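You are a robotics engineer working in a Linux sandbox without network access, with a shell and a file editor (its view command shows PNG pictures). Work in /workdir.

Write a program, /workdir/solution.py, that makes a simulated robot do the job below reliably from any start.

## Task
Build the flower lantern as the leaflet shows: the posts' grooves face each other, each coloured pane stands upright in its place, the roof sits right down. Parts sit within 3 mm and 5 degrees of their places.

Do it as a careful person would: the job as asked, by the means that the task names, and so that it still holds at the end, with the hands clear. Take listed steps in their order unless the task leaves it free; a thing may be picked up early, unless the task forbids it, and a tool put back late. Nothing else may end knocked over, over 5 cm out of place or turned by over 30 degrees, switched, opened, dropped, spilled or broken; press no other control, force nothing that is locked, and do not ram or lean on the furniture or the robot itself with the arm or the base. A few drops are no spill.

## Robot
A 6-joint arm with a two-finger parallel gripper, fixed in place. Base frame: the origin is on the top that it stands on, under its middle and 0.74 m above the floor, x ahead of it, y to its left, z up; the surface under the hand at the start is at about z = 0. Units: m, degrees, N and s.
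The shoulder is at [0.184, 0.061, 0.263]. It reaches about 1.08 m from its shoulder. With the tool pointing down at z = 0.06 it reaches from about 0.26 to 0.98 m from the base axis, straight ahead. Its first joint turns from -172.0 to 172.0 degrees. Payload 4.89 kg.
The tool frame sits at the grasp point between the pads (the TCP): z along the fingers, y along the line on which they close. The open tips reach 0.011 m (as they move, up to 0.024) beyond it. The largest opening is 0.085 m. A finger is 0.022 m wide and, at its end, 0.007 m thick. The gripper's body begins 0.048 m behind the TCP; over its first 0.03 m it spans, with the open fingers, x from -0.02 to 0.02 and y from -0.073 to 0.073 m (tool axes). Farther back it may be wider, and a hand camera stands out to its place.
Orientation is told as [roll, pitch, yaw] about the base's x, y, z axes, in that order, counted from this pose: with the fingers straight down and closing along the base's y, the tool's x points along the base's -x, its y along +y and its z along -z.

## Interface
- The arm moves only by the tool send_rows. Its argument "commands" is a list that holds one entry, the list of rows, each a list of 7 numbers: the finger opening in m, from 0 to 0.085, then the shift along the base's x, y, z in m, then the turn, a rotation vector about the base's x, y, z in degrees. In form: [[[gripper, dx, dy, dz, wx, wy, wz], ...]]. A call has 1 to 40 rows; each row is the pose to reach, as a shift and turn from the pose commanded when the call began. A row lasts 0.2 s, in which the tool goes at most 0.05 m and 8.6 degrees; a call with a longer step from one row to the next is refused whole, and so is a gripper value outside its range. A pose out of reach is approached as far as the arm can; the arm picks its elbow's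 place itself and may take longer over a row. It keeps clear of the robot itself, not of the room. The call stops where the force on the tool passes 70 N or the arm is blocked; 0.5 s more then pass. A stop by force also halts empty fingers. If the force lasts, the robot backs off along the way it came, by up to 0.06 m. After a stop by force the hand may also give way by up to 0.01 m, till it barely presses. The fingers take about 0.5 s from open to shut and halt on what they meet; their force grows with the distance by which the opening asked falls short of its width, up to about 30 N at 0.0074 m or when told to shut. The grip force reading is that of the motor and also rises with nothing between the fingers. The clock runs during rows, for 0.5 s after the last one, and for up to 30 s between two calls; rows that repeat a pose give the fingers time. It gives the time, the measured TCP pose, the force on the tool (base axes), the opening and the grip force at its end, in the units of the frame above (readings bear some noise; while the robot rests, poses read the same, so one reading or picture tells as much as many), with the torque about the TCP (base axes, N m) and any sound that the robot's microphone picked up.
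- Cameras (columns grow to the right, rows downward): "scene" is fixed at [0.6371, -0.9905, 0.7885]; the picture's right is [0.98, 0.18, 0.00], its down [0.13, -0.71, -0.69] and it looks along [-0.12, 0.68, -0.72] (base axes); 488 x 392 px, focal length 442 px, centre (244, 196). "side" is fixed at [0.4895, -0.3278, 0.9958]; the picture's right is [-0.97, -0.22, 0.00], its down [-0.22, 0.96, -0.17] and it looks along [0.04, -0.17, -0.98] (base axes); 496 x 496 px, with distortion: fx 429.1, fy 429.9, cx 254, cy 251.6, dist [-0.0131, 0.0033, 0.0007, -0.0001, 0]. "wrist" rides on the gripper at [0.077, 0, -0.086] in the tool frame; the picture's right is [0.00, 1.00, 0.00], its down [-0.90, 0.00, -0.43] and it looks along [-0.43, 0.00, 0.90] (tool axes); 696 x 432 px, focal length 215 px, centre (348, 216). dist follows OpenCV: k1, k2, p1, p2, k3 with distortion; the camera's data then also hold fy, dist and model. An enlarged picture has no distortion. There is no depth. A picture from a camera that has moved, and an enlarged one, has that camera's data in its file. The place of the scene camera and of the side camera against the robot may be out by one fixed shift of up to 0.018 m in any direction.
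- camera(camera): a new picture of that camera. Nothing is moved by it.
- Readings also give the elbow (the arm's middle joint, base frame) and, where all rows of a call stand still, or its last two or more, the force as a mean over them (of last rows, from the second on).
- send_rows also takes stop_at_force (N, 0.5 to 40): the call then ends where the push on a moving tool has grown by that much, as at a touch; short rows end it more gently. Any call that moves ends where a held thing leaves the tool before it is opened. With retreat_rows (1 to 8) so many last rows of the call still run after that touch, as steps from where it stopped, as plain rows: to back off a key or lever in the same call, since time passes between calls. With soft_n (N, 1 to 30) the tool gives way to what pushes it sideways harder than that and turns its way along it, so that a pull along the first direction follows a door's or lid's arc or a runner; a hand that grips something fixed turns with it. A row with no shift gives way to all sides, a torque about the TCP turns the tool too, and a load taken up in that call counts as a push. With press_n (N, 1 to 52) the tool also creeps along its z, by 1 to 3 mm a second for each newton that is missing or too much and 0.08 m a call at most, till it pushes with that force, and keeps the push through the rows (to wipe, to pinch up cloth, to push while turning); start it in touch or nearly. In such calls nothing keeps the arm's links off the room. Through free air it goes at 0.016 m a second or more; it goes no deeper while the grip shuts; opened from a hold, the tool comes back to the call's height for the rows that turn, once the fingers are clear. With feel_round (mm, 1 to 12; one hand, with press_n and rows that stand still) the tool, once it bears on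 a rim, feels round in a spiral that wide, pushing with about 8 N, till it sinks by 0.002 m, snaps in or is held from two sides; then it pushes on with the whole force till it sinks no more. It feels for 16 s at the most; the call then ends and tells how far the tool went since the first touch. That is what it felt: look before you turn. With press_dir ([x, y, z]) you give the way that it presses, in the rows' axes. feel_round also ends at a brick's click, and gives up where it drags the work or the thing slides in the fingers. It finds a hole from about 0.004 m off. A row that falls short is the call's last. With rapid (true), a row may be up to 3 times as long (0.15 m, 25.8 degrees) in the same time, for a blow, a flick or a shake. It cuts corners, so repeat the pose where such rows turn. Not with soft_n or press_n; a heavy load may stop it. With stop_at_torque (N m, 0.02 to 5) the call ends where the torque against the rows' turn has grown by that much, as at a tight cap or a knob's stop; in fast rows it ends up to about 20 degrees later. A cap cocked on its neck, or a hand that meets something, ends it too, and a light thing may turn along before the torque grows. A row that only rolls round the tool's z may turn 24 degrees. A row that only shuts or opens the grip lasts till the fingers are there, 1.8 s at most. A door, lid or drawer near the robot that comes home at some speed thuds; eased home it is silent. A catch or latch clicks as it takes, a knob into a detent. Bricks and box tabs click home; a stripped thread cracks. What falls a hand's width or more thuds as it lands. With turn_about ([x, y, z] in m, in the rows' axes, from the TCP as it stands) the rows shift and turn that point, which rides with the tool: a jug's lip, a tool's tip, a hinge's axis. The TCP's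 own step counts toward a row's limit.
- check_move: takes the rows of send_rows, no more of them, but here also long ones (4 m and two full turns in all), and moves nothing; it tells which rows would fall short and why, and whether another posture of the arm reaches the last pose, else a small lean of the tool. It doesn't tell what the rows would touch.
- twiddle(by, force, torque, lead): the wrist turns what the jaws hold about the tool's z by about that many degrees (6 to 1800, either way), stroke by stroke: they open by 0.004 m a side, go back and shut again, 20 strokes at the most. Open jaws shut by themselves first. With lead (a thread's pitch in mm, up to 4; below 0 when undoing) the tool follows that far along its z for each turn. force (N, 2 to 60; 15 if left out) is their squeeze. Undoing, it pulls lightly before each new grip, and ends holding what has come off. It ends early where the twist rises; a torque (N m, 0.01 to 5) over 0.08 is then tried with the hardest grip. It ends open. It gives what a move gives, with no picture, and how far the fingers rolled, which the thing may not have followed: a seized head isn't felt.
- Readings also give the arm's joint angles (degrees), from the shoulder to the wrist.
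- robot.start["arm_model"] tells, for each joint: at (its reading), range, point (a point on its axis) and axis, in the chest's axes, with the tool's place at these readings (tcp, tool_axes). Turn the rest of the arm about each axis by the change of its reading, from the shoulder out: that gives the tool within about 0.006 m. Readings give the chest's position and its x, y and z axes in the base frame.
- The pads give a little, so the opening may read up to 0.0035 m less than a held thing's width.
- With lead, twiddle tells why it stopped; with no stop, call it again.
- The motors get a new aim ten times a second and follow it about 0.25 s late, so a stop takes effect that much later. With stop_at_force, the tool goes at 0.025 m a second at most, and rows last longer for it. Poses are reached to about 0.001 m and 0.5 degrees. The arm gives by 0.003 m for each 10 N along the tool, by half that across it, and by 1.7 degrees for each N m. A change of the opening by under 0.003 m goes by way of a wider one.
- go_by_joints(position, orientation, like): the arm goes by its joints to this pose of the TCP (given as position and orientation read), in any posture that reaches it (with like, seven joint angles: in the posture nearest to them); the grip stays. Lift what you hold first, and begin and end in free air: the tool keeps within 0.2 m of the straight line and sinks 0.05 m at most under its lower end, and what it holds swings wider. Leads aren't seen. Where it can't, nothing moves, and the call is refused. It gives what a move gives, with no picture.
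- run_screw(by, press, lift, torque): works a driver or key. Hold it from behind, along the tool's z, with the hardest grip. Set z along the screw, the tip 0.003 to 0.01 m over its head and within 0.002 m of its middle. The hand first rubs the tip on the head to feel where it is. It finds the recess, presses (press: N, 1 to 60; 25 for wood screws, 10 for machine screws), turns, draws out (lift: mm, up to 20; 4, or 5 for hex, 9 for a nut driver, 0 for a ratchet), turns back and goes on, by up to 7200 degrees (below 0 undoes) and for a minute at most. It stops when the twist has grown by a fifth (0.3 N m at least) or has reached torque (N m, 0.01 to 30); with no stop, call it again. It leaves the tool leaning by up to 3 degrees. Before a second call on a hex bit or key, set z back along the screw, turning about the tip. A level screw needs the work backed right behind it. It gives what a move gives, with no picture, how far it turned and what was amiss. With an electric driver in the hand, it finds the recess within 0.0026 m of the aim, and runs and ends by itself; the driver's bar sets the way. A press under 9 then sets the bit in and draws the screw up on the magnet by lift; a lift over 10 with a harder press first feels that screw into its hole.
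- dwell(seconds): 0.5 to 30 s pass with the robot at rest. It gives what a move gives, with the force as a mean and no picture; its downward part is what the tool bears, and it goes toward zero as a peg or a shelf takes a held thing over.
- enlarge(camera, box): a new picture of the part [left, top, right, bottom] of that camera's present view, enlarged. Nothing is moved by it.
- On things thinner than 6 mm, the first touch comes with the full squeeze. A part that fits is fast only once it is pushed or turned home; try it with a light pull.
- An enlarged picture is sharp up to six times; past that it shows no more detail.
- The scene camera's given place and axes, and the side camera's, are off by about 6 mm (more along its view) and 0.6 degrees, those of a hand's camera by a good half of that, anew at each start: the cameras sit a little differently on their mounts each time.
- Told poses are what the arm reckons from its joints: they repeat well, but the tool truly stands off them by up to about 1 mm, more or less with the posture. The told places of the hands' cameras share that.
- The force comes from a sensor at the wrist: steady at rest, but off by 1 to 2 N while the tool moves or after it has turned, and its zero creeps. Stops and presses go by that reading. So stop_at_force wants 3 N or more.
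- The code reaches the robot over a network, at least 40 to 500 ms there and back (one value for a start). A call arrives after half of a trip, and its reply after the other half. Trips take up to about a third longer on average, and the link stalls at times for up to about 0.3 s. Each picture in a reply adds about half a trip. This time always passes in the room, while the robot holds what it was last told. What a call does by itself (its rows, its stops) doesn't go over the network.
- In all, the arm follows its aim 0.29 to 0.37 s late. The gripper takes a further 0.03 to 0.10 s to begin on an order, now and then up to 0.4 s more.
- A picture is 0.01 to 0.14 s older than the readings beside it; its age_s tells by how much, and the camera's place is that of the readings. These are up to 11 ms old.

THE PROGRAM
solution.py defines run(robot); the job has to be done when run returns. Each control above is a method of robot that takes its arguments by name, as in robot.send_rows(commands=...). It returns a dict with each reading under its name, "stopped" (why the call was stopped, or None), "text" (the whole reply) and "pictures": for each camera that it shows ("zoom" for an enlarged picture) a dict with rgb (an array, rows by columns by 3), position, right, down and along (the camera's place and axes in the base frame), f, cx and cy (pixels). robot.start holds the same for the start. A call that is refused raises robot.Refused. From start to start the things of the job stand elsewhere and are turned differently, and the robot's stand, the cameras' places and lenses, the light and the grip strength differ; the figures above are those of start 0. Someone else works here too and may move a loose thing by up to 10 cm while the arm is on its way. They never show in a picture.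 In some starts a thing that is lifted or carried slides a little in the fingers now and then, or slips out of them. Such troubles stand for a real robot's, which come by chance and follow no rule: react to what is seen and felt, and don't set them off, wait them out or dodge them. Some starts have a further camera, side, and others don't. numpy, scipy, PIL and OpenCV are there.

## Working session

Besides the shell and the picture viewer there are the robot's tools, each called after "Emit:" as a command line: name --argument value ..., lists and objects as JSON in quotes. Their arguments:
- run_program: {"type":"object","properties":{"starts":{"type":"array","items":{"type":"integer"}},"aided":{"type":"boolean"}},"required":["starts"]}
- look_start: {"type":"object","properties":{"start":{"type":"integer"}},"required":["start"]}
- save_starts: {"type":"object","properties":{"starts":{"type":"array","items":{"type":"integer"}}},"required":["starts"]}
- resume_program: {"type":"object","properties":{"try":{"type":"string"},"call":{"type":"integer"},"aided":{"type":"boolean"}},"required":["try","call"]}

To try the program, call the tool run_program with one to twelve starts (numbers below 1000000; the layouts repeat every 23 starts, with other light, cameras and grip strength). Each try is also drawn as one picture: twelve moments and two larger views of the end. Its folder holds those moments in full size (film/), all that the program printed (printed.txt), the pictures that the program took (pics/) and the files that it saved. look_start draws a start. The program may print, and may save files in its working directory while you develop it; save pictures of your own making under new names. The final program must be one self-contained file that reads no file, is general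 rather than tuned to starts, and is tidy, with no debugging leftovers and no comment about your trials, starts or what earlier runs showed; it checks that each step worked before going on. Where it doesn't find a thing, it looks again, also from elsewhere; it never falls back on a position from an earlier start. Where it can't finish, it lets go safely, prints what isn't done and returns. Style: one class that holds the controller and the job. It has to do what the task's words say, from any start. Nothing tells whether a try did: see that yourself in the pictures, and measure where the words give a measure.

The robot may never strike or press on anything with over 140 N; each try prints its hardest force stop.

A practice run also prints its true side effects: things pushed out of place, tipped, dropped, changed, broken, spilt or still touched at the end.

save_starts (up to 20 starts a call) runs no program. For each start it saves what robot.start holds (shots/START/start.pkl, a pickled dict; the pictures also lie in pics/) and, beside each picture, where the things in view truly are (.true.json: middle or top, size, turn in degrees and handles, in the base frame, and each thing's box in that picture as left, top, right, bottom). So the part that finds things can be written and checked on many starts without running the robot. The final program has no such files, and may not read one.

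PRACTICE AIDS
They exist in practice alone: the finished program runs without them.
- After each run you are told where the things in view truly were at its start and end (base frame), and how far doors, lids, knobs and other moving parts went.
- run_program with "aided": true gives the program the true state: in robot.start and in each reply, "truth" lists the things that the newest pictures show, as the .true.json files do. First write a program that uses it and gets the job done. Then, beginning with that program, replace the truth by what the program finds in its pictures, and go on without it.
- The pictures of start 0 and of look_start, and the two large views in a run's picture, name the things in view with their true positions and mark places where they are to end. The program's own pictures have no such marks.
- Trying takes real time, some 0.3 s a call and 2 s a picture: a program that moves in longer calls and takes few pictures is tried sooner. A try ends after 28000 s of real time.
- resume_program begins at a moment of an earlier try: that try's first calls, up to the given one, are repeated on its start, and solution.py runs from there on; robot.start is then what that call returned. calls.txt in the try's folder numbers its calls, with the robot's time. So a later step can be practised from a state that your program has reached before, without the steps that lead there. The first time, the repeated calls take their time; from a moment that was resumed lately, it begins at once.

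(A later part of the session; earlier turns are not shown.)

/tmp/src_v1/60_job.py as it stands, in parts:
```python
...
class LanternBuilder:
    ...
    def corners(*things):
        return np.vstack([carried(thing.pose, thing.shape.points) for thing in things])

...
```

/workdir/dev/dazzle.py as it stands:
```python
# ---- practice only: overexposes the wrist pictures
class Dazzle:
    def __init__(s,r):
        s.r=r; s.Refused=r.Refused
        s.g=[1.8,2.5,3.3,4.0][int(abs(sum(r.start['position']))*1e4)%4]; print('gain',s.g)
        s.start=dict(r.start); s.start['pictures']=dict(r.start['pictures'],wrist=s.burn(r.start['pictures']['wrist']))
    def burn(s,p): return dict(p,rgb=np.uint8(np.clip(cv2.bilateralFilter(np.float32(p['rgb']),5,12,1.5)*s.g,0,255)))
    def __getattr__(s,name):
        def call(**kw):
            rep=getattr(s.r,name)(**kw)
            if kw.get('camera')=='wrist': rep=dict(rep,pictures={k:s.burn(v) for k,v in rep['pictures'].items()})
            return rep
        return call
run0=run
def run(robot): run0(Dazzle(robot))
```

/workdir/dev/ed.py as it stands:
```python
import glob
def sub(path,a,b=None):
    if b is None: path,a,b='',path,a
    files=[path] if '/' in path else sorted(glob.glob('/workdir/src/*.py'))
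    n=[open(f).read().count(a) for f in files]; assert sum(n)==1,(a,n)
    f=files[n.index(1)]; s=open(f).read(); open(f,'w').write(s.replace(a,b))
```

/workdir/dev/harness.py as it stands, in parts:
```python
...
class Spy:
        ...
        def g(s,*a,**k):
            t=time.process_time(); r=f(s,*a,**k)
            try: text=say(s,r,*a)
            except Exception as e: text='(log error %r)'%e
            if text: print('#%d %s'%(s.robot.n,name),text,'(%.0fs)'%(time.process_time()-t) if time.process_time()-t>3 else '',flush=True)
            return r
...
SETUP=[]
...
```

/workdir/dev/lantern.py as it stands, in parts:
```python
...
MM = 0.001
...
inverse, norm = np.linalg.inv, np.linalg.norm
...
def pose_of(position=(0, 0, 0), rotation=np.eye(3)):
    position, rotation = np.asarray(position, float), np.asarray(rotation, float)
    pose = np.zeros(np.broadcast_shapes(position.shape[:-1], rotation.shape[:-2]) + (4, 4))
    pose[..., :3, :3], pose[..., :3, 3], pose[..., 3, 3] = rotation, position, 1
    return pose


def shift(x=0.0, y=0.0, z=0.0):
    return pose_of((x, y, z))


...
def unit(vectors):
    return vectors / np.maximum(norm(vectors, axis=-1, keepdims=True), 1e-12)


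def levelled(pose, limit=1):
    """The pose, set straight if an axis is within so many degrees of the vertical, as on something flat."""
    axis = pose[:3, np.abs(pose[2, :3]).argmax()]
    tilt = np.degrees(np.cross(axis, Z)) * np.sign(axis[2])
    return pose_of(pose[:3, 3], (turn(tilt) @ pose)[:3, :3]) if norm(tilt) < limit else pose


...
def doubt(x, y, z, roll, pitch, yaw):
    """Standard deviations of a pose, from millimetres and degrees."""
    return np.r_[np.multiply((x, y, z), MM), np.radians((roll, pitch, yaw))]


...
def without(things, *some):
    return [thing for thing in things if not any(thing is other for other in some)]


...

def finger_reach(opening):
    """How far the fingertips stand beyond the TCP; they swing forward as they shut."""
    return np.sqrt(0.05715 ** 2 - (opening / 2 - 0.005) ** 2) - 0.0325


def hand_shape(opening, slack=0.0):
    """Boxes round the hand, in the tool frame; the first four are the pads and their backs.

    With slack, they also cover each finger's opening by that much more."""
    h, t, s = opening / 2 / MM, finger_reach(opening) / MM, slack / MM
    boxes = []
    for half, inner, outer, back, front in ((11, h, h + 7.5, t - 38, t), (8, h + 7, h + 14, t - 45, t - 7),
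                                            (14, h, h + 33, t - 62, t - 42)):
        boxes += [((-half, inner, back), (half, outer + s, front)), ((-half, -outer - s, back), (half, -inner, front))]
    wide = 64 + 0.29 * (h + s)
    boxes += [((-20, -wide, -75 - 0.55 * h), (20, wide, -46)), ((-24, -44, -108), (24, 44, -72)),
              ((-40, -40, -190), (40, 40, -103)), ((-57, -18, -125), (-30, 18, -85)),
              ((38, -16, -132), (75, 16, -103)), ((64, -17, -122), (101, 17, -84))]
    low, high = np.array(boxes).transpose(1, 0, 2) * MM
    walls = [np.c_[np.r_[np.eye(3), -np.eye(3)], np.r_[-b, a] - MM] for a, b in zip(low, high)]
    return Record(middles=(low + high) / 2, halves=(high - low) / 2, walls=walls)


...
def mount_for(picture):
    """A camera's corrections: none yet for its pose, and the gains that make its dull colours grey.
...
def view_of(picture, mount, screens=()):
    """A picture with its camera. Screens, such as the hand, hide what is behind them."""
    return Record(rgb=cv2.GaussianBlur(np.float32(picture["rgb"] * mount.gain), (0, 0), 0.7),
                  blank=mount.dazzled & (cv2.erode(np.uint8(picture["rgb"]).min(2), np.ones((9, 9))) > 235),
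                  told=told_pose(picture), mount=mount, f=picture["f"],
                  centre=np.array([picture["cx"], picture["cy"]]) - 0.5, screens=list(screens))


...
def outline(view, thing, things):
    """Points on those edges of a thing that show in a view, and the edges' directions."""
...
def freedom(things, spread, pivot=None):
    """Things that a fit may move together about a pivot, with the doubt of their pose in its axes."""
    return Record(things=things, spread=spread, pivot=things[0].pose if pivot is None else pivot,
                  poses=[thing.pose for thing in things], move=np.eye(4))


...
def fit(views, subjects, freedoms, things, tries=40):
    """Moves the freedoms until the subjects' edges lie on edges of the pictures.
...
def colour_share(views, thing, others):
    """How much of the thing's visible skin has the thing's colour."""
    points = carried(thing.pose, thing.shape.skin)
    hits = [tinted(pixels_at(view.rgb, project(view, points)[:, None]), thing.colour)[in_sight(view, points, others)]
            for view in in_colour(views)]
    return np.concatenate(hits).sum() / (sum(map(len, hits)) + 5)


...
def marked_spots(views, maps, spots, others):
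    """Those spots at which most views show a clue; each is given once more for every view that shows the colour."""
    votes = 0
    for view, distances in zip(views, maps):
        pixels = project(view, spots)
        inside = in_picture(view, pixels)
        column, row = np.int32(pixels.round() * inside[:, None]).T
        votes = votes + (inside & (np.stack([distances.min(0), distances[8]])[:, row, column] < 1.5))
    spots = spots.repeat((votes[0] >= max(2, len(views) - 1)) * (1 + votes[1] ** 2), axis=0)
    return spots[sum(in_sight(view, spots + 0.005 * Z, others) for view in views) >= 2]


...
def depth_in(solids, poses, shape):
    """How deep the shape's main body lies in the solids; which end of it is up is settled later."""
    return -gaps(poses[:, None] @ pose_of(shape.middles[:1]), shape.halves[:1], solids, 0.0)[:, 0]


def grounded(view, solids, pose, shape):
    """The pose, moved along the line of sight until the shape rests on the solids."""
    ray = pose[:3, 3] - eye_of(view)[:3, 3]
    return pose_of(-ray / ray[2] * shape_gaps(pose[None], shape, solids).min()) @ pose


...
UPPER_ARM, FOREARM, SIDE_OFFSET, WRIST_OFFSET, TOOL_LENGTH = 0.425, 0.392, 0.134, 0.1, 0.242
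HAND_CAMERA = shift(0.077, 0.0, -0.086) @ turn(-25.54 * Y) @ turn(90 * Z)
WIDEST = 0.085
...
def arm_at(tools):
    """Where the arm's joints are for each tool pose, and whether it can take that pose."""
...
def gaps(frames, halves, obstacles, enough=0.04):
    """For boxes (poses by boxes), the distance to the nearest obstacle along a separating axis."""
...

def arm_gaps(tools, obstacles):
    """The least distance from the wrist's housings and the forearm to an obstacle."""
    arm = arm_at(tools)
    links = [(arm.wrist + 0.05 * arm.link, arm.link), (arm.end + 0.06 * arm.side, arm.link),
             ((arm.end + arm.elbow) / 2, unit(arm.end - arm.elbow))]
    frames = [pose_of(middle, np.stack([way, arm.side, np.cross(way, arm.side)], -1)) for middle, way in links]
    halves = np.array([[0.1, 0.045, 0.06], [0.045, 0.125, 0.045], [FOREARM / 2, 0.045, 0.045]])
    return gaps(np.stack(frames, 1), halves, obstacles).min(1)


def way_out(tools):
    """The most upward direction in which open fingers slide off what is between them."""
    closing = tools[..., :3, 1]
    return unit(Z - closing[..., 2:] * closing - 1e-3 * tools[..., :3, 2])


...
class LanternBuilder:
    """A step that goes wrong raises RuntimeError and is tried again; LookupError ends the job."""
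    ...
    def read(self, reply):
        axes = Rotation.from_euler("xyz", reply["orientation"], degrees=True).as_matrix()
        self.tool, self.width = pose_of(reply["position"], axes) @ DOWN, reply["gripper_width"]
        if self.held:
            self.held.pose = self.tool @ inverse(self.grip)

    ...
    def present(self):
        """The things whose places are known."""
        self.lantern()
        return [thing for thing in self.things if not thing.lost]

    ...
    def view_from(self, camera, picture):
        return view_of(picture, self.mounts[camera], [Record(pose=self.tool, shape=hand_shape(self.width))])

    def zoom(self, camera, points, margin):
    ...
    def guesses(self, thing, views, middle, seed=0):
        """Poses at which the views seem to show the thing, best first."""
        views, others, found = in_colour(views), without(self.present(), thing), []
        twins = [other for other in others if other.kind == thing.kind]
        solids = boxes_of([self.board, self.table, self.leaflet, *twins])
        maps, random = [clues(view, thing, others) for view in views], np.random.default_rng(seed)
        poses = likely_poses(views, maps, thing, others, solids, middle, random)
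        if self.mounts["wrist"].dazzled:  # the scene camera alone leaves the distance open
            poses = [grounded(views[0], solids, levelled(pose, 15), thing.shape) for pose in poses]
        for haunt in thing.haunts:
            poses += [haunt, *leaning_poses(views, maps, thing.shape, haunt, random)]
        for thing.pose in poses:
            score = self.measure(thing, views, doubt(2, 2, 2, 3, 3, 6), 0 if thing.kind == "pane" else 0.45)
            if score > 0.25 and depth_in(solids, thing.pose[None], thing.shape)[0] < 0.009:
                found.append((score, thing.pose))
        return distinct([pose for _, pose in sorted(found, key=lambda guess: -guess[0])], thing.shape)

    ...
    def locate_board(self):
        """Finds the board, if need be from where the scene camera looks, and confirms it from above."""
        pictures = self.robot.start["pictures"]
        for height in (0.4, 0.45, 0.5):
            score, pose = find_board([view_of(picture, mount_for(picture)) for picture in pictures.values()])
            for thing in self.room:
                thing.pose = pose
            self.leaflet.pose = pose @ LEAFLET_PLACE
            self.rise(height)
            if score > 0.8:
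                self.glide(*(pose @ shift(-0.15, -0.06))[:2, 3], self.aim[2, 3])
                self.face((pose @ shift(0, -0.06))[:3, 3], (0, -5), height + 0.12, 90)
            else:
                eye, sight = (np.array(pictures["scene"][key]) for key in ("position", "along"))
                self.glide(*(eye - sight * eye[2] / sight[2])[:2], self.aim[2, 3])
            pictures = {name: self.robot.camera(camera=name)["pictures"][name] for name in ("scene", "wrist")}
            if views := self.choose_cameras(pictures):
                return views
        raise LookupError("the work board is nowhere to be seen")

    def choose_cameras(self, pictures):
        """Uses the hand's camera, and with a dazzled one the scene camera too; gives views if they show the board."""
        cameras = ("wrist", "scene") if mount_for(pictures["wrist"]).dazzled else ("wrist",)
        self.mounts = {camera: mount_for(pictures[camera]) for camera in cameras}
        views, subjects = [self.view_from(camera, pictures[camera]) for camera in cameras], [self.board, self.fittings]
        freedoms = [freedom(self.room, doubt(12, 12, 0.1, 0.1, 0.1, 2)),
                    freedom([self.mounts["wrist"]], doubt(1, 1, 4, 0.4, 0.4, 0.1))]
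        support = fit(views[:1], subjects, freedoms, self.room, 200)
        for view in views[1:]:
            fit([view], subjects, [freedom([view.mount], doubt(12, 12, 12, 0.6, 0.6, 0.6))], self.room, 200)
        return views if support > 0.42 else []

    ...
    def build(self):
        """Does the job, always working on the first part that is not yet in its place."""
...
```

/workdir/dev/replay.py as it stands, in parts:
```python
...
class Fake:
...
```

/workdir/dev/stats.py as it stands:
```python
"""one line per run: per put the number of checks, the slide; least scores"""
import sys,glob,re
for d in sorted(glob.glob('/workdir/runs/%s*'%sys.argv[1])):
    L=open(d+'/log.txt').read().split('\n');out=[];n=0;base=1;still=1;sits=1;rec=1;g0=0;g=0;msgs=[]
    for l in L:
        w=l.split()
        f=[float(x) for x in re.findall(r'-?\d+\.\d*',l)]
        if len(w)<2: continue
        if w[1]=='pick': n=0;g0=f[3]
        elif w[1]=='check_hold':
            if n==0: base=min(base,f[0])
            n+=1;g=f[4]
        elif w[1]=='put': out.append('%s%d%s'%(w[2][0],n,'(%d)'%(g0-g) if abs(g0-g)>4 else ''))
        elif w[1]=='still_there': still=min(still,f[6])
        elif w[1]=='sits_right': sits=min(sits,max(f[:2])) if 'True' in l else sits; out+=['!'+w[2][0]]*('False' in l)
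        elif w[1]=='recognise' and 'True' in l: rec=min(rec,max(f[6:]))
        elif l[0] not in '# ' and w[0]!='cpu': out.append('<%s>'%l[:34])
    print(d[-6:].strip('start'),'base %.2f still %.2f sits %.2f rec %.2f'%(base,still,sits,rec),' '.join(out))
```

Emit:
run_program --starts '[2008,2009,2010,2011,2013,2014,2015,2017]'

```text
start 2008: the program ran to its end; ended at 567 s after 439 calls; force stops 0; side effects: none; picture: runs/049_start2008/film.png
truly, at the start (base frame, m): lantern post middle [0.264, -0.393, 0.08], turned 45.0 degrees; lantern post middle [0.307, -0.436, 0.08], turned -45.0 degrees; lantern post middle [0.31, -0.347, 0.08], turned -135.0 degrees; lantern post middle [0.353, -0.39, 0.08], turned 135.0 degrees; pink flower pane middle [0.646, -0.634, 0.067], turned -45.0 degrees; yellow flower pane middle [0.568, -0.711, 0.067], turned -45.0 degrees; green flower pane middle [0.685, -0.595, 0.067], turned -45.0 degrees; blue flower pane middle [0.607, -0.672, 0.067], turned -45.0 degrees; battery candle middle [0.6, -0.577, 0.033], turned -45.0 degrees; lantern roof middle [0.446, -0.346, 0.038], turned -45.0 degrees; lantern base middle [0.455, -0.535, 0.029], turned -45.0 degrees; lantern work board middle [0.494, -0.496, 0.017], turned -45.0 degrees
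truly, at the end (base frame, m): lantern post middle [0.455, -0.596, 0.095], turned 45.0 degrees; lantern post middle [0.395, -0.534, 0.095], turned -45.0 degrees; lantern post middle [0.456, -0.474, 0.095], turned -135.0 degrees; lantern post middle [0.516, -0.535, 0.095], turned 135.0 degrees; pink flower pane middle [0.425, -0.565, 0.098], turned -45.0 degrees; yellow flower pane middle [0.486, -0.565, 0.098], turned -135.0 degrees; green flower pane middle [0.486, -0.505, 0.098], turned -46.0 degrees; blue flower pane middle [0.425, -0.504, 0.098], turned -135.0 degrees; battery candle middle [0.455, -0.534, 0.067], turned -45.0 degrees; lantern roof middle [0.455, -0.535, 0.182], turned -45.0 degrees; lantern base middle [0.455, -0.535, 0.029], turned -45.0 degrees; lantern work board middle [0.494, -0.496, 0.017], turned -45.0 degrees; lantern leaflet middle [0.706, -0.314, 0.133], turned -46.0 degrees
gain 2.5
The lantern is built.
cpu 54

start 2009: the program ran to its end; ended at 894 s after 499 calls; force stops 0; side effects: none; picture: runs/049_start2009/film.png
truly, at the start (base frame, m): lantern post middle [0.335, -0.252, 0.08], turned 45.0 degrees; lantern post middle [0.378, -0.294, 0.08], turned -45.0 degrees; lantern post middle [0.381, -0.206, 0.08], turned -135.0 degrees; lantern post middle [0.424, -0.248, 0.08], turned 135.0 degrees; pink flower pane middle [0.717, -0.492, 0.067], turned -45.0 degrees; yellow flower pane middle [0.639, -0.57, 0.067], turned -45.0 degrees; green flower pane middle [0.756, -0.453, 0.067], turned -45.0 degrees; blue flower pane middle [0.678, -0.531, 0.067], turned -45.0 degrees; battery candle middle [0.609, -0.635, 0.028], turned 95.0 degrees; lantern roof middle [0.517, -0.204, 0.038], turned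 -45.0 degrees
truly, at the end (base frame, m): lantern post middle [0.335, -0.252, 0.08], turned 45.0 degrees; lantern post middle [0.378, -0.294, 0.08], turned -45.0 degrees; lantern post middle [0.381, -0.206, 0.08], turned -135.0 degrees; lantern post middle [0.424, -0.248, 0.08], turned 135.0 degrees; pink flower pane middle [0.717, -0.492, 0.067], turned -45.0 degrees; yellow flower pane middle [0.639, -0.57, 0.067], turned -45.0 degrees; green flower pane middle [0.756, -0.453, 0.067], turned -45.0 degrees; blue flower pane middle [0.678, -0.531, 0.067], turned -45.0 degrees; battery candle middle [0.609, -0.635, 0.028], turned 95.0 degrees; lantern roof middle [0.517, -0.204, 0.038], turned -45.0 degrees
gain 4.0
 done, because the candle could not be fitted. Still to be fitted: candle, post, post, post, post, green pane, blue pane, yellow pane, pink pane, roof.
cpu 433

start 2010: the program ran to its end; ended at 890 s after 486 calls; force stops 0; side effects: none; picture: runs/049_start2010/film.png
truly, at the start (base frame, m): lantern post middle [0.3, -0.358, 0.08], turned 45.0 degrees; lantern post middle [0.342, -0.4, 0.08], turned -45.0 degrees; lantern post middle [0.346, -0.312, 0.08], turned -135.0 degrees; lantern post middle [0.388, -0.354, 0.08], turned 135.0 degrees; pink flower pane middle [0.682, -0.598, 0.067], turned -45.0 degrees; yellow flower pane middle [0.604, -0.676, 0.067], turned -45.0 degrees; green flower pane middle [0.721, -0.559, 0.067], turned -45.0 degrees; blue flower pane middle [0.643, -0.637, 0.067], turned -45.0 degrees; battery candle middle [0.63, -0.486, 0.033], turned 41.0 degrees; lantern roof middle [0.43, -0.263, 0.038], turned -33.0 degrees; lantern base middle [0.491, -0.499, 0.029], turned -45.0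 degrees; lantern work board middle [0.53, -0.46, 0.017], turned -45.0 degrees; lantern leaflet middle [0.729, -0.259, 0.133], turned -44.0 degrees
truly, at the end (base frame, m): lantern post middle [0.3, -0.358, 0.08], turned 45.0 degrees; lantern post middle [0.342, -0.4, 0.08], turned -45.0 degrees; lantern post middle [0.346, -0.312, 0.08], turned -135.0 degrees; lantern post middle [0.388, -0.354, 0.08], turned 135.0 degrees; pink flower pane middle [0.682, -0.598, 0.067], turned -45.0 degrees; yellow flower pane middle [0.604, -0.676, 0.067], turned -45.0 degrees; green flower pane middle [0.721, -0.559, 0.067], turned -45.0 degrees; blue flower pane middle [0.643, -0.637, 0.067], turned -45.0 degrees; battery candle middle [0.569, -0.393, 0.033], turned 71.0 degrees; lantern roof middle [0.43, -0.263, 0.038], turned -33.0 degrees; lantern leaflet middle [0.729, -0.259, 0.133], turned -44.0 degrees; lantern base middle [0.491, -0.499, 0.029], turned -45.0 degrees; lantern work board middle [0.53, -0.46, 0.017], turned -45.0 degrees
gain 3.3
 done, because the candle could not be fitted. Still to be fitted: candle, post, post, post, post, green pane, blue pane, yellow pane, pink pane, roof.
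cpu 373

start 2011: the program ran to its end; ended at 760 s after 301 calls; force stops 0; side effects: none; picture: runs/049_start2011/film.png
truly, at the start (base frame, m): lantern post middle [0.3, -0.429, 0.08], turned 45.0 degrees; lantern post middle [0.342, -0.471, 0.08], turned -45.0 degrees; lantern post middle [0.346, -0.383, 0.08], turned -135.0 degrees; lantern post middle [0.388, -0.425, 0.08], turned 135.0 degrees; pink flower pane middle [0.682, -0.669, 0.067], turned -45.0 degrees; yellow flower pane middle [0.604, -0.747, 0.067], turned -45.0 degrees; green flower pane middle [0.721, -0.63, 0.067], turned -45.0 degrees; blue flower pane middle [0.643, -0.708, 0.067], turned -45.0 degrees; battery candle middle [0.613, -0.459, 0.033], turned -11.0 degrees; lantern roof middle [0.482, -0.381, 0.038], turned -45.0 degrees; lantern leaflet middle [0.705, -0.319, 0.133], turned -43.0 degrees
truly, at the end (base frame, m): lantern post middle [0.3, -0.429, 0.08], turned 45.0 degrees; lantern post middle [0.342, -0.471, 0.08], turned -45.0 degrees; lantern post middle [0.346, -0.383, 0.08], turned -135.0 degrees; lantern post middle [0.388, -0.425, 0.08], turned 135.0 degrees; pink flower pane middle [0.682, -0.669, 0.067], turned -45.0 degrees; yellow flower pane middle [0.604, -0.747, 0.067], turned -45.0 degrees; green flower pane middle [0.721, -0.63, 0.067], turned -45.0 degrees; blue flower pane middle [0.643, -0.708, 0.067], turned -45.0 degrees; battery candle middle [0.407, -0.739, 0.018], turned -81.0 degrees; lantern roof middle [0.482, -0.381, 0.038], turned -45.0 degrees; lantern base middle [0.491, -0.57, 0.029], turned -45.0 degrees
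gain 3.3
done, because the candle could not be fitted. Still to be fitted: candle, post, post, post, post, green pane, blue pane, yellow pane, pink pane, roof.
cpu 1184

start 2013: the program ran to its end; ended at 607 s after 496 calls; force stops 0; side effects: none; picture: runs/049_start2013/film.png
truly, at the start (base frame, m): lantern post middle [0.371, -0.287, 0.08], turned 45.0 degrees; lantern post middle [0.413, -0.33, 0.08], turned -45.0 degrees; lantern post middle [0.416, -0.241, 0.08], turned -135.0 degrees; lantern post middle [0.459, -0.284, 0.08], turned 135.0 degrees; pink flower pane middle [0.752, -0.528, 0.067], turned -45.0 degrees; yellow flower pane middle [0.675, -0.605, 0.067], turned -45.0 degrees; green flower pane middle [0.791, -0.489, 0.067], turned -45.0 degrees; blue flower pane middle [0.713, -0.566, 0.067], turned -45.0 degrees; battery candle middle [0.462, -0.487, 0.028], turned 123.0 degrees; lantern roof middle [0.552, -0.24, 0.038], turned -45.0 degrees; lantern base middle [0.561, -0.429, 0.029], turned -45.0 degrees; lantern work board middle [0.6, -0.39, 0.017], turned -45.0 degrees
truly, at the end (base frame, m): lantern post middle [0.564, -0.493, 0.095], turned 45.0 degrees; lantern post middle [0.504, -0.432, 0.095], turned -45.0 degrees; lantern post middle [0.564, -0.371, 0.095], turned -135.0 degrees; lantern post middle [0.625, -0.432, 0.095], turned 135.0 degrees; pink flower pane middle [0.534, -0.462, 0.098], turned -46.0 degrees; yellow flower pane middle [0.594, -0.462, 0.098], turned -136.0 degrees; green flower pane middle [0.594, -0.402, 0.098], turned -45.0 degrees; blue flower pane middle [0.534, -0.401, 0.098], turned -134.0 degrees; battery candle middle [0.564, -0.431, 0.067], turned 122.0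 degrees; lantern roof middle [0.564, -0.432, 0.182], turned -45.0 degrees; lantern base middle [0.564, -0.432, 0.029], turned -45.0 degrees; lantern work board middle [0.6, -0.39, 0.017], turned -45.0 degrees; lantern leaflet middle [0.798, -0.199, 0.133], turned -44.0 degrees
gain 1.8
The lantern is built.
cpu 56

start 2014: the program ran to its end; ended at 2294 s after 1660 calls; force stops 0; side effects: none; picture: runs/049_start2014/film.png
truly, at the start (base frame, m): lantern post middle [0.371, -0.216, 0.08], turned 45.0 degrees; lantern post middle [0.413, -0.259, 0.08], turned -45.0 degrees; lantern post middle [0.416, -0.17, 0.08], turned -135.0 degrees; lantern post middle [0.459, -0.213, 0.08], turned 135.0 degrees; pink flower pane middle [0.752, -0.457, 0.067], turned -45.0 degrees; yellow flower pane middle [0.675, -0.535, 0.067], turned -45.0 degrees; green flower pane middle [0.791, -0.418, 0.067], turned -45.0 degrees; blue flower pane middle [0.713, -0.496, 0.067], turned -45.0 degrees; battery candle middle [0.621, -0.578, 0.028], turned -35.0 degrees; lantern roof middle [0.552, -0.169, 0.038], turned -45.0 degrees; lantern leaflet middle [0.775, -0.104, 0.133], turned -46.0 degrees
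truly, at the end (base frame, m): lantern post middle [0.371, -0.216, 0.08], turned 45.0 degrees; lantern post middle [0.413, -0.259, 0.08], turned -45.0 degrees; lantern post middle [0.416, -0.17, 0.08], turned -135.0 degrees; lantern post middle [0.459, -0.213, 0.08], turned 135.0 degrees; pink flower pane middle [0.752, -0.457, 0.067], turned -45.0 degrees; yellow flower pane middle [0.675, -0.535, 0.067], turned -45.0 degrees; green flower pane middle [0.791, -0.418, 0.067], turned -45.0 degrees; blue flower pane middle [0.713, -0.496, 0.067], turned -45.0 degrees; battery candle middle [0.554, -0.569, 0.024], turned -5.0 degrees; lantern roof middle [0.552, -0.169, 0.038], turned -45.0 degrees
gain 3.3
done, because the candle could not be fitted. Still to be fitted: candle, post, post, post, post, green pane, blue pane, yellow pane, pink pane, roof.
cpu 1306

start 2015: the program ran to its end; ended at 790 s after 568 calls; force stops 0; side effects: none; picture: runs/049_start2015/film.png
truly, at the start (base frame, m): lantern post middle [0.371, -0.287, 0.08], turned 45.0 degrees; lantern post middle [0.413, -0.33, 0.08], turned -45.0 degrees; lantern post middle [0.416, -0.241, 0.08], turned -135.0 degrees; lantern post middle [0.459, -0.284, 0.08], turned 135.0 degrees; pink flower pane middle [0.752, -0.528, 0.067], turned -45.0 degrees; yellow flower pane middle [0.675, -0.605, 0.067], turned -45.0 degrees; green flower pane middle [0.791, -0.489, 0.067], turned -45.0 degrees; blue flower pane middle [0.713, -0.566, 0.067], turned -45.0 degrees; battery candle middle [0.374, -0.351, 0.033], turned -40.0 degrees; lantern roof middle [0.552, -0.24, 0.038], turned -45.0 degrees; lantern base middle [0.561, -0.429, 0.029], turned -45.0 degrees;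 lantern work board middle [0.6, -0.39, 0.017], turned -45.0 degrees
truly, at the end (base frame, m): lantern post middle [0.562, -0.489, 0.095], turned 45.0 degrees; lantern post middle [0.501, -0.428, 0.095], turned -45.0 degrees; lantern post middle [0.561, -0.367, 0.095], turned -135.0 degrees; lantern post middle [0.622, -0.428, 0.095], turned 136.0 degrees; pink flower pane middle [0.752, -0.527, 0.067], turned -45.0 degrees; yellow flower pane middle [0.675, -0.605, 0.067], turned -45.0 degrees; green flower pane middle [0.591, -0.398, 0.098], turned -45.0 degrees; blue flower pane middle [0.714, -0.569, 0.067], turned -45.0 degrees; battery candle middle [0.56, -0.428, 0.067], turned 17.0 degrees; lantern roof middle [0.552, -0.24, 0.038], turned -45.0 degrees; lantern base middle [0.562, -0.428, 0.029], turned -45.0 degrees; lantern work board middle [0.6, -0.39, 0.017], turned -45.0 degrees
gain 2.5
hing
blue pane: the hand met something
Not done, because the blue pane could not be fitted. Still to be fitted: blue pane, yellow pane, pink pane, roof.
cpu 59

start 2017: the program ran to its end; ended at 842 s after 651 calls; force stops 0; side effects: none; picture: runs/049_start2017/film.png
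truly, at the start (base frame, m): lantern post middle [0.264, -0.393, 0.08], turned 45.0 degrees; lantern post middle [0.307, -0.436, 0.08], turned -45.0 degrees; lantern post middle [0.31, -0.347, 0.08], turned -135.0 degrees; lantern post middle [0.353, -0.39, 0.08], turned 135.0 degrees; pink flower pane middle [0.646, -0.634, 0.067], turned -45.0 degrees; yellow flower pane middle [0.568, -0.711, 0.067], turned -45.0 degrees; green flower pane middle [0.685, -0.595, 0.067], turned -45.0 degrees; blue flower pane middle [0.607, -0.672, 0.067], turned -45.0 degrees; battery candle middle [0.677, -0.53, 0.033], turned -64.0 degrees; lantern roof middle [0.446, -0.346, 0.038], turned -45.0 degrees
truly, at the end (base frame, m): lantern post middle [0.264, -0.393, 0.08], turned 45.0 degrees; lantern post middle [0.307, -0.436, 0.08], turned -45.0 degrees; lantern post middle [0.31, -0.347, 0.08], turned -135.0 degrees; lantern post middle [0.353, -0.39, 0.08], turned 135.0 degrees; pink flower pane middle [0.646, -0.634, 0.067], turned -45.0 degrees; yellow flower pane middle [0.568, -0.711, 0.067], turned -45.0 degrees; green flower pane middle [0.685, -0.595, 0.067], turned -45.0 degrees; blue flower pane middle [0.607, -0.672, 0.067], turned -45.0 degrees; battery candle middle [0.677, -0.53, 0.033], turned -64.0 degrees; lantern roof middle [0.446, -0.346, 0.038], turned -45.0 degrees; lantern leaflet middle [0.749, -0.354, 0.133], turned -48.0 degrees
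gain 4.0
t done, because the candle could not be fitted. Still to be fitted: candle, post, post, post, post, green pane, blue pane, yellow pane, pink pane, roof.
cpu 81
```

```bash
cd /workdir; python dev/stats.py 049 | cut -c1-400
```

```text
2008 base 0.44 still 0.49 sits 0.57 rec 0.59 c2 p2 p2 p3(4) p2(15) g3 b2 y2 p3 r2(9) <The lantern is built.>
2009 base 1.00 still 1.00 sits 1.00 rec 0.43 <candle: it is no longer where it w> <candle: it is no longer where it w> <candle: it is no longer where it w> <candle: it is no longer where it w> <candle: it is no longer where it w> <candle: it is no longer where it w> <candle: it is no longer where it w> <candle: it is no longer where it w> <candle: it is no longer where it w> <candle: it is no long
2010 base 0.63 still 0.37 sits 1.00 rec 0.54 c2 c2 c2 c2 c2 c2 c2 <candle: it is no longer where it w> c2 c2 <candle: it is no longer where it w> <candle: it is no longer where it w> <Not done, because the candle could>
2011 base 0.35 still 0.39 sits 1.00 rec 0.35 <candle: it is no longer where it w> <candle: the fingers missed it> c2 <candle: it is no longer where it w> <candle: it is no longer where it w> <candle: it is no longer where it w> <candle: it is no longer where it w> <candle: it is no longer where it w> <candle: it is no longer where it w> <candle: it is no longer where it w> <candle: it is no longer
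2013 base 0.51 still 0.43 sits 0.65 rec 0.44 c2 p2 p2 p2 p3 g2 b3 y3 !y !y y2 p2 r2 <The lantern is built.>
2014 base 1.00 still 0.60 sits 1.00 rec 0.40 <candle: it is no longer where it w> <candle: it is no longer where it w> <candle: it is no longer where it w> <candle: it is no longer where it w> <candle: it is no longer where it w> <candle: it is no longer where it w> <candle: it is no longer where it w> <candle: it is no longer where it w> <candle: it is no longer where it w> <candle: it is no long
2015 base 0.52 still 0.38 sits 0.62 rec 0.40 c3(6) p2 p2 p2 p3 g3 <blue pane: it slipped out of the f> <blue pane: it is no longer where i> <blue pane: it is no longer where i> <blue pane: it is no longer where i> <blue pane: it is no longer where i> <blue pane: it is no longer where i> <blue pane: it is no longer where i> <blue pane: the hand met something> <blue pane: the hand met something> <bl
2017 base 1.00 still 0.37 sits 1.00 rec 0.37 <candle: the fingers missed it> <candle: the fingers missed it> <candle: the fingers missed it> <candle: the fingers missed it> <candle: the fingers missed it> <candle: the fingers missed it> <candle: the fingers missed it> <candle: the fingers missed it> <candle: the fingers missed it> <candle: the fingers missed it> <candle: the fingers missed it> <ca
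```

```bash
cd /workdir && cp dev/final_035.py solution.py; for s in 2009 2010 2011 2014 2017; do echo == $s; grep -v "recognise .*\(pane\|post\)" runs/049_start$s/log.txt | tr -s ' ' | cut -c1-170 | sed -n 2,17p; done
```

```text
== 2009
#14 calibrate mount [2. 0.2 0.5] [ 0.1 -0.3 0.1] [-11.7 10.7 12. ] [ 0.7 0.6 -0. ] board [ 567.2 -354.1 -1.5] [ 0. 0. -45.3] 0.55 
#14 guesses base 3 [ 2.4 -52.8 13.9] [-180. -0. -90.2] | [ 0.7 -53.8 41.1] [-0. 0. 89.7] 
#14 guesses roof 1 [-137.7 73.9 19.7] [-0. 0. 89.6] 
#14 guesses candle 2 [ 228.2 -165.6 21.7] [-14.6 -10.5 129.9] | [ 185.3 -179.7 72.7] [127. -6.5 96.6] 
#35 calibrate mount [ 2.3 -0.5 0.6] [ 0.2 -0.2 -0.2] [-6.5 12.5 10.7] [ 0.7 0.3 -0.2] board [ 565.4 -354.2 -1.5] [ 0. 0. -44.9] 0.62 
#35 recognise base True [ 2.5 -52.9 14.7] [-180. -0. -90.2] [0.79] 
#47 guesses green pane 4 [211.8 70.2 59.5] [ 1.7 -2. -1.4] | [208.4 67.9 64.9] [ 3. -4.1 -1.7] 
#68 guesses blue pane 3 [206.2 -43.1 67.6] [ 3.1 -6.4 -2.3] | [200.7 -46. 73. ] [ 2.8 -5.9 -2.1] 
#89 guesses pink pane 6 [206.5 11.8 66.5] [ 2.6 -4.9 -2. ] | [162.1 -19.7 110.8] [152.8 47.4 174.8] 
#107 recognise candle True [ 228.7 -165.2 20.5] [17.8 -1.2 0.2] [0.63] 
#107 plan_move candle cost 1.3 w 0.038 rooms [10. 10.] pick [ 4. -14. -86.] to board [ 110. -100. 24.] [ 0. 0. 15.] lean 8 (35s)
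candle: it is no longer where it was
#121 recognise candle False [ 228.9 -165.3 20.1] [17.6 -0.1 -0.5] [0.25] 
#133 guesses candle 3 [ 228.8 -165.2 20.3] [ -17.7 3.4 -178.6] | [ 225.2 -166.6 25. ] [-10.3 -16. 99.9] (3s)
#142 recognise candle True [ 228.8 -165.1 20.3] [17.9 -1.1 -0. ] [0.58] 
#142 plan_move candle cost 1.3 w 0.038 rooms [10. 10.] pick [ 4. -14. -86.] to board [ 110. -100. 24.] [ 0. 0. 15.] lean 8 (37s)
== 2010
#14 calibrate mount [ 0.3 3.2 -0.8] [-0.2 -0.2 0.3] [-9.6 11.6 19.9] [-0.1 0.7 0.1] board [ 529.6 -457.1 -1.3] [ 0. 0. -45.2] 0.58 
#14 guesses base 2 [ 1.9 -51.6 13. ] [-178.1 -1.9 90.5] | [ -0.1 -53.9 42. ] [ 0.8 -0.7 -90.3] (4s)
#14 guesses roof 6 [ -58.7 -461.2 80.6] [ 74.9 67.1 -14.5] | [ -14.2 -423.2 61.4] [ 38.7 87.8 -52.4] 
#14 guesses candle 2 [89.3 52.9 23.4] [ 1. -2.9 4.5] | [68.1 32.7 60.3] [ 51.3 20. -62.1] 
#35 calibrate mount [-2.2 0.7 -2.1] [-0.4 -0.1 -0. ] [-2.9 13.7 21.3] [ 0.2 0.4 -0.1] board [ 530.4 -459.7 -0.7] [ 0.1 -0. -44.9] 0.59 
#35 recognise base True [ -3.9 -51.4 12.8] [-178.1 -1.8 90.5] [0.63] 
#47 guesses green pane 5 [210.3 70.1 60.4] [ 1.7 -2.4 -1.5] | [224.2 68.3 74.2] [ 18.3 -35.4 9.4] 
#68 guesses blue pane 5 [219.7 -30.1 71.3] [ 22.8 -37. -1.6] | [210.6 -40.1 60.7] [ 1.7 -3.4 -1.8] 
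#98 guesses pink pane 5 [210.3 14.5 60.6] [ -1.1 2.5 178.6] | [185.6 -1.3 75. ] [ -20.7 35. -176.7] 
#116 recognise candle True [88.5 52.4 24.1] [-0.1 0. 0.1] [0.78] 
#116 plan_move candle cost 0.1 w 0.038 rooms [10. 10.] pick [ -0. -0. -50.] to board [60. 70. 24.] [ 0. 0. -0.] lean 0 (26s)
#119 still_there candle [88.7 52.7 23.5] [-0.1 0. -0. ] [0.85 0.84] 
#122 still_there candle [88.6 52.6 23.5] [-0.1 0. -0. ] [0.74 0.78] 
#126 pick candle w 0.0376 grip [ -0. -0. -16.9] [0. 0. 5.] 
#131 check_hold 0.78 0.56 grip [ 0.3 -0.3 -17.8] [0.1 0.1 5. ] off [-0.2 -0.4 39.2] [ 0.1 0.1 -0.1] 
#137 check_hold 0.55 0.54 grip [ 0.3 -0.1 -17.4] [0.1 0.1 5. ] off [-0.1 0.6 11.9] [ 0.1 0.1 -0.1] 
== 2011
#14 calibrate mount [0.1 2.7 1.1] [-0. 0.3 0.1] [-1.3 12.9 19.9] [-0.1 0.4 -0.4] board [ 532.4 -530.8 -0.9] [ 0. -0. -45.2] 0.63 
#14 guesses base 2 [ 1.1 -61.6 12.3] [-180. 0. 90.1] | [ 1.6 -53.4 41.6] [ 0. -0. 179.9] (3s)
#14 guesses roof 1 [-137.6 74. 22. ] [ 0. 0. 89.7] 
#14 guesses candle 1 [-6.4 96. 37.6] [-72.5 -17.5 127.7] 
#35 calibrate mount [-0.9 -0.1 -0. ] [-0.2 0.4 -0.1] [ 4.3 14.9 18.7] [-0. 0.1 -0.5] board [ 531.7 -532.1 -0.5] [ 0. -0.1 -44.9] 0.69 
#35 recognise base True [ 1.2 -61.5 11.7] [-179.9 0. 90.2] [0.7] 
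#44 recognise candle False [-6.4 96.3 36.7] [-105.7 46.1 -58.8] [0.35] 
#56 guesses candle 2 [-6.3 96.3 37.1] [-76.7 -19.4 128.1] | [-22.4 80.8 56.3] [127. -23. 116.6] 
#65 recognise candle True [-3.4 99. 33.6] [-94. 46.5 -49.6] [0.41] 
#65 plan_move candle cost 9.5 w 0.038 rooms [ 9.89 10. ] pick [ 16. 33. -178.] to board [-100. -230. 15.] [ 0. 0. 45.] lean 60 (48s)
candle: it is no longer where it was
#80 recognise candle True [ 0.7 102.7 30.9] [-86.7 47.3 -44.6] [0.35] 
#80 plan_move candle cost 7.8 w 0.038 rooms [6.39 7.36] pick [15. 43. 6.] to board [60. 70. 24.] [ 0. 0. 45.] lean 45 (67s)
#84 still_there candle [ 0.6 102.6 31.2] [-86.7 47.3 -44.6] [0.39 0.37] 
#87 still_there candle [ 0.7 102.6 31.2] [-86.7 47.4 -44.6] [0.39 0.37] 
candle: the fingers missed it
== 2014
#14 calibrate mount [1.6 0.8 2.6] [0.7 0. 0.1] [-2.6 -0.2 5.6] [-0.3 0.1 -0.9] board [ 603.4 -317. -0.7] [ 0.1 -0. -44.5] 0.55 
#14 guesses base 4 [ -31.1 -409.4 78.9] [-89.5 1.4 -0.2] | [ 1. -53.8 40.8] [ -0. -0.1 -90.2] 
#14 guesses roof 4 [-17.6 -67.1 52.6] [-175.8 5. 178. ] | [ 1. -66.9 59. ] [14.8 -6.8 93.5] 
#14 guesses candle 4 [ 195. -166.1 22.9] [ -17.3 6.5 -176.5] | [ 190.6 -167.9 28.8] [134.9 -51.1 59.9] 
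#35 calibrate mount [ 2.4 -3.6 1.2] [ 0.5 -0.1 0.5] [-6.6 2.7 4.5] [-0.2 0.4 -0.5] board [ 601.4 -319. -0.6] [ 0.1 0. -45. ] 0.56 
#35 recognise base False [ -18.8 -408.3 73.5] [-89.5 1. 0.1] [0.15] 
#47 guesses base 5 [ -45.5 -462.6 150.4] [-89.4 -37.3 -1.8] | [ 0.4 -496.8 88. ] [-98.9 34. 176.7] (4s)
#56 recognise base False [ -43.9 -463.1 151.5] [-89.4 -35.3 -1.7] [0.18] 
#65 recognise base False [ -0.5 -496.8 89.1] [-99. 34.6 176.5] [0.16] 
#77 guesses base 4 [-18. -68.3 68.5] [ 5.1 -1.1 94.6] | [ -3.5 -56.6 43. ] [ 0.6 -1. 90.2] 
#86 recognise base False [-15.1 -65.5 68.3] [ 5.1 -1.2 90.3] [0.37] 
#95 recognise base True [ 0. -54.4 42.5] [ 0.6 -0.9 90. ] [0.43] 
#107 guesses blue pane 4 [186.4 -55.2 72.1] [ 17.2 -28.8 -3.3] | [141.3 -71.4 131.5] [ 165.1 43. -170.4] 
#137 guesses blue pane 5 [212.5 -40. 60.6] [ 2.2 -3.2 -1.5] | [141.8 -79.6 146.3] [ 12. -51.5 6.8] 
#167 guesses blue pane 4 [182.7 -50.6 85.8] [ 15.2 -34.9 5.7] | [148.9 -76.6 128.9] [-21.5 34.1 175.4] 
#197 guesses blue pane 5 [210.3 -41.1 61. ] [ 1.6 -3.1 -1.4] | [186.3 -54.4 94.6] [ 4.9 -4.8 -1.3] 
== 2017
#14 calibrate mount [ 2.5 3.8 -3.2] [ 0.6 -0.1 -0. ] [1.4 4.2 3.5] [-0.7 -0. 0.8] board [ 496.7 -493.1 -1.4] [ 0.1 -0. -45.3] 0.55 
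#14 guesses base 1 [ -0.6 -53.9 42.4] [ 0.1 -0. -180. ] (4s)
#14 guesses roof 3 [-140. 71.9 24.3] [ 0. 0.1 90.2] | [ 33.7 -451.5 76.1] [-116.7 83.2 154.3] 
#14 guesses candle 1 [135. 228.3 128.9] [ 84.8 -63.9 17.6] 
#35 calibrate mount [ 1. 0.6 -4.7] [ 0.5 -0.1 -0. ] [-2.2 4. 1. ] [-0.8 0.1 0.7] board [ 495.8 -495.8 -1.3] [ 0.1 -0.1 -45.3] 0.62 
#35 recognise base True [ -0.5 -54.7 43.6] [ 0.1 -0.1 179.9] [0.66] 
#44 recognise candle False [133.6 232.5 125. ] [-92.3 -12.7 13.6] [0.2] 
#56 guesses candle 2 [ 10.9 222.1 116. ] [141.5 17. 19.7] | [131.6 238.6 121.8] [ 79.9 16.2 -170.4] 
#65 recognise candle False [ 11.2 219.3 117. ] [134.8 4.6 11.1] [0.27] 
#74 recognise candle False [130.2 242.7 118.4] [-78.9 -11.2 9.5] [0.21] 
#86 guesses candle 0 
#98 guesses candle 0 
#110 guesses candle 4 [-95.4 180.3 37.1] [ 28.4 -32.9 45. ] | [-39.6 95.7 122.9] [ 77.8 -1.5 -73.8] 
#119 recognise candle False [-93.5 179.1 39.9] [-135.4 0.6 -0.9] [0.24] 
#128 recognise candle False [-41.3 97.7 127.8] [ 57.5 -62. -37. ] [0.28] 
#140 guesses candle 4 [162.8 218.4 113.3] [-168.5 38.5 108.2] | [262.2 230.1 106.2] [-78.8 33.6 106.2] 
```

```bash
cd /workdir && cat dev/replay.py | cut -c1-220; cat > /tmp/r.py <<'E'
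import sys,pickle
import replay as RP
from lantern import *
import lantern as L
np.set_printoptions(precision=2,suppress=True,linewidth=200)
for s in sys.argv[1:]:
    d='/workdir/runs/'+s
    job=LanternBuilder(RP.Fake(d,35))
    r0=job.recognise
    def rec(t,views):
        r=r0(t,views)
        out=[]
        for v in views:
            tr=Record(pose=t.pose,shape=t.shape); oth=[tr,*without(job.present(),t)]
            out.append('%.2f/%d'%(fit([v],[tr],[freedom([tr],doubt(*[.01]*6))],oth,2),len(outline(v,tr,oth)[0])))
        print(s,t.name,r,out,'col %.2f'%colour_share(views,t,without(job.present(),t)),((inverse(job.board.pose)@t.pose)[:3,3]*1e3).round(1))
        return r
    job.recognise=rec
    try: job.build()
    except RP.End: pass
E
./p /tmp/r.py 049_start2009 049_start2010
```

```text
"""replay.py RUN_DIR [extra]: runs the current source against the recorded replies (pictures come as recorded)."""
import sys,os,pickle,cv2,numpy as np
def calls(d):
    f=open(d+'/calls.pkl','rb');out=[]
    while True:
        try: n,k,r=pickle.load(f)
        except Exception: return out
        for v in r['pictures'].values(): v['rgb']=cv2.imdecode(v['rgb'],1)
        out.append((n,k,r))
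class End(BaseException): pass
class Fake:
    class Refused(Exception): pass
    def __init__(s,d,stop=10**9): s.c=calls(d); s.start=s.c[0][2]; s.n=0; s.stop=stop
    def __getattr__(s,name):
        def call(**kw):
            s.n+=1
            if s.n>=len(s.c) or s.n>s.stop or s.c[s.n][0]!=name: raise End('diverged/ended at %d'%s.n)
            return s.c[s.n][2]
        return call
def replay(d,stop=10**9,extra=(),quiet=False):
    G={}
    exec(compile(open('/workdir/dev/lantern.py').read(),'/workdir/dev/lantern.py','exec'),G)
    for e in ('harness',*extra): exec(open(f'/workdir/dev/{e}.py').read(),G)
    if not quiet: G['traced']()
    job=G['LanternBuilder'](Fake(d,stop))
    for f in G['SETUP']: f(job)
    try: job.build()
    except End as e: print(e)
    return job,G
if __name__=='__main__': replay(sys.argv[1],extra=sys.argv[2:])
049_start2009 green pane False ['0.51/23', '0.78/81', '0.12/12', '0.00/81'] col 0.48 [203.3  63.4  67.1]
049_start2009 blue pane False ['0.56/23', '0.82/81', '0.20/25', '0.00/81'] col 0.48 [203.4 -45.6  67. ]
049_start2009 yellow pane True ['0.55/42', '0.83/81', '0.55/35', '0.06/68'] col 0.51 [ 204.1 -100.2   66.8]
049_start2009 pink pane False ['0.60/26', '0.80/81', '0.16/27', '0.00/81'] col 0.48 [204.4   9.5  65.9]
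049_start2009 base True ['0.00/0', '0.82/49', '0.00/0', '0.83/49', '0.00/0', '0.57/47'] col 0.83 [  2.5 -52.9  14.7]
049_start2009 post True ['0.46/114', '0.62/122', '0.47/61', '0.75/50'] col 0.98 [-175.9  -90.1   80.5]
049_start2009 post True ['0.36/96', '0.71/193', '0.70/170', '0.84/46'] col 0.87 [-174.1  -23.6   80.6]
049_start2009 post True ['0.39/149', '0.55/158', '0.56/121', '0.60/158'] col 0.98 [-235.   -89.4   80.5]
049_start2009 post True ['0.56/152', '0.65/158', '0.45/144', '0.63/49'] col 0.97 [-234.4  -23.9   80.7]
049_start2010 green pane False ['0.54/40', '0.32/81', '0.26/25', '0.02/72'] col 0.29 [203.9  63.9  67.1]
049_start2010 blue pane False ['0.59/30', '0.73/81', '0.38/35', '0.03/81'] col 0.46 [203.4 -45.4  67.6]
049_start2010 yellow pane True ['0.66/75', '0.69/81', '0.56/52', '0.00/52'] col 0.57 [ 204.2 -100.    67.4]
049_start2010 pink pane False ['0.56/31', '0.72/81', '0.27/38', '0.01/81'] col 0.48 [202.9   8.9  67.6]
049_start2010 base True ['0.00/0', '0.35/46', '0.00/0', '0.70/46', '0.00/0', '0.71/41'] col 0.70 [ -3.9 -51.4  12.8]
049_start2010 post True ['0.64/121', '0.56/120', '0.56/77', '0.00/1'] col 0.96 [-175.9  -90.    80.2]
049_start2010 post True ['0.51/95', '0.63/187', '0.76/168', '0.00/0'] col 0.96 [-175.5  -25.    79.9]
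049_start2010 post True ['0.70/150', '0.55/158', '0.70/143', '0.57/158'] col 0.98 [-235.4  -89.7   80.3]
049_start2010 post True ['0.62/153', '0.55/153', '0.56/144', '0.58/34'] col 0.97 [-235.   -24.7   80.1]
```

```bash
cd /workdir && cat > /tmp/e.py <<'E'
from ed import sub
sub('''    low, high = np.array(boxes).transpose(1, 0, 2) * MM
    walls = [np.c_[np.r_[np.eye(3), -np.eye(3)], np.r_[-b, a] - MM] for a, b in zip(low, high)]
    return Record(middles=(low + high) / 2, halves=(high - low) / 2, walls=walls)
''','''    return boxed(np.array(boxes) * MM)
''')
sub('''def finger_reach(''','''def boxed(boxes):
    """A rough model without edges, from pairs of opposite corners."""
    low, high = np.swapaxes(boxes, 0, 1)
    walls = [np.c_[np.r_[np.eye(3), -np.eye(3)], np.r_[-b, a] - MM] for a, b in boxes]
    return Record(middles=(low + high) / 2, halves=(high - low) / 2, walls=walls)


def finger_reach(''')
s=open('src/50_arm.py').read()
a,b=s.index('def arm_gaps('),s.index('def way_out(')
sub(s[a:b],'''def link_poses(tools):
    """Where the wrist's two housings and the forearm are."""
    arm = arm_at(tools)
    links = [(arm.wrist + 0.05 * arm.link, arm.link), (arm.end + 0.06 * arm.side, arm.link),
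             ((arm.end + arm.elbow) / 2, unit(arm.end - arm.elbow))]
    poses = [pose_of(middle, np.stack([way, arm.side, np.cross(way, arm.side)], -1)) for middle, way in links]
    return np.stack(poses, -3)


def arm_gaps(tools, obstacles):
    return gaps(link_poses(tools), LINK_HALVES, obstacles).min(1)


''')
sub('''HAND_CAMERA = shift(''','''LINK_HALVES = np.array([[0.1, 0.045, 0.06], [0.045, 0.125, 0.045], [FOREARM / 2, 0.045, 0.045]])
HAND_CAMERA = shift(''')
sub('''        return view_of(picture, self.mounts[camera], [Record(pose=self.tool, shape=hand_shape(self.width))])
''','''        screens = [Record(pose=pose, shape=boxed([(-half, half)]))
                   for pose, half in zip(link_poses(self.tool), LINK_HALVES) if camera != "wrist"]
        return view_of(picture, self.mounts[camera], [Record(pose=self.tool, shape=hand_shape(self.width)), *screens])
''')
sub('''        if self.mounts["wrist"].dazzled:  # the scene camera alone leaves the distance open
            poses = [grounded(views[0], solids, levelled(pose, 15), thing.shape) for pose in poses]
''','''        if self.mounts["wrist"].dazzled:  # one fixed camera alone leaves the distance open
            poses += [grounded(views[0], solids, levelled(pose, 10), thing.shape) for pose in poses]
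''')
sub('''            if score > 0.25 and depth_in(solids, thing.pose[None], thing.shape)[0] < 0.009:
''','''            upset = thing.kind == "base" and thing.pose[2, 2] < 0.99
            if score > 0.25 and not upset and depth_in(solids, thing.pose[None], thing.shape)[0] < 0.009:
''')
sub('(votes[0] >= max(2, len(views) - 1))','(votes[0] >= min(3, len(views) - 1))')
sub('''[name] for name in ("scene", "wrist")}''','''[name] for name in pictures}''')
sub('''"""Uses the hand's camera, and with a dazzled one the scene camera too; gives views if they show the board."""
        cameras = ("wrist", "scene") if mount_for(pictures["wrist"]).dazzled else ("wrist",)
''','''"""Uses the hand's camera, and if that is dazzled the fixed ones too; gives views if they show the board."""
        dazzled = mount_for(pictures["wrist"]).dazzled
        cameras = ["wrist"] + [camera for camera in ("scene", "side") if dazzled and camera in pictures]
''')
E
./p /tmp/e.py; cat >> dev/dazzle.py <<'E'
def limit(job):
    w=job.work_on; g=job.guesses; n=[0]
    def work(p):
        if p.tries>4: raise LookupError('too many tries')
        w(p)
    def gs(*a,**k):
        n[0]+=1
        if n[0]>10: raise LookupError('too many searches')
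        return g(*a,**k)
    job.work_on,job.guesses=work,gs
SETUP.append(limit)
E
python build.py harness dazzle; awk 'length>120' dev/lantern.py
```

```text
(no output)
```

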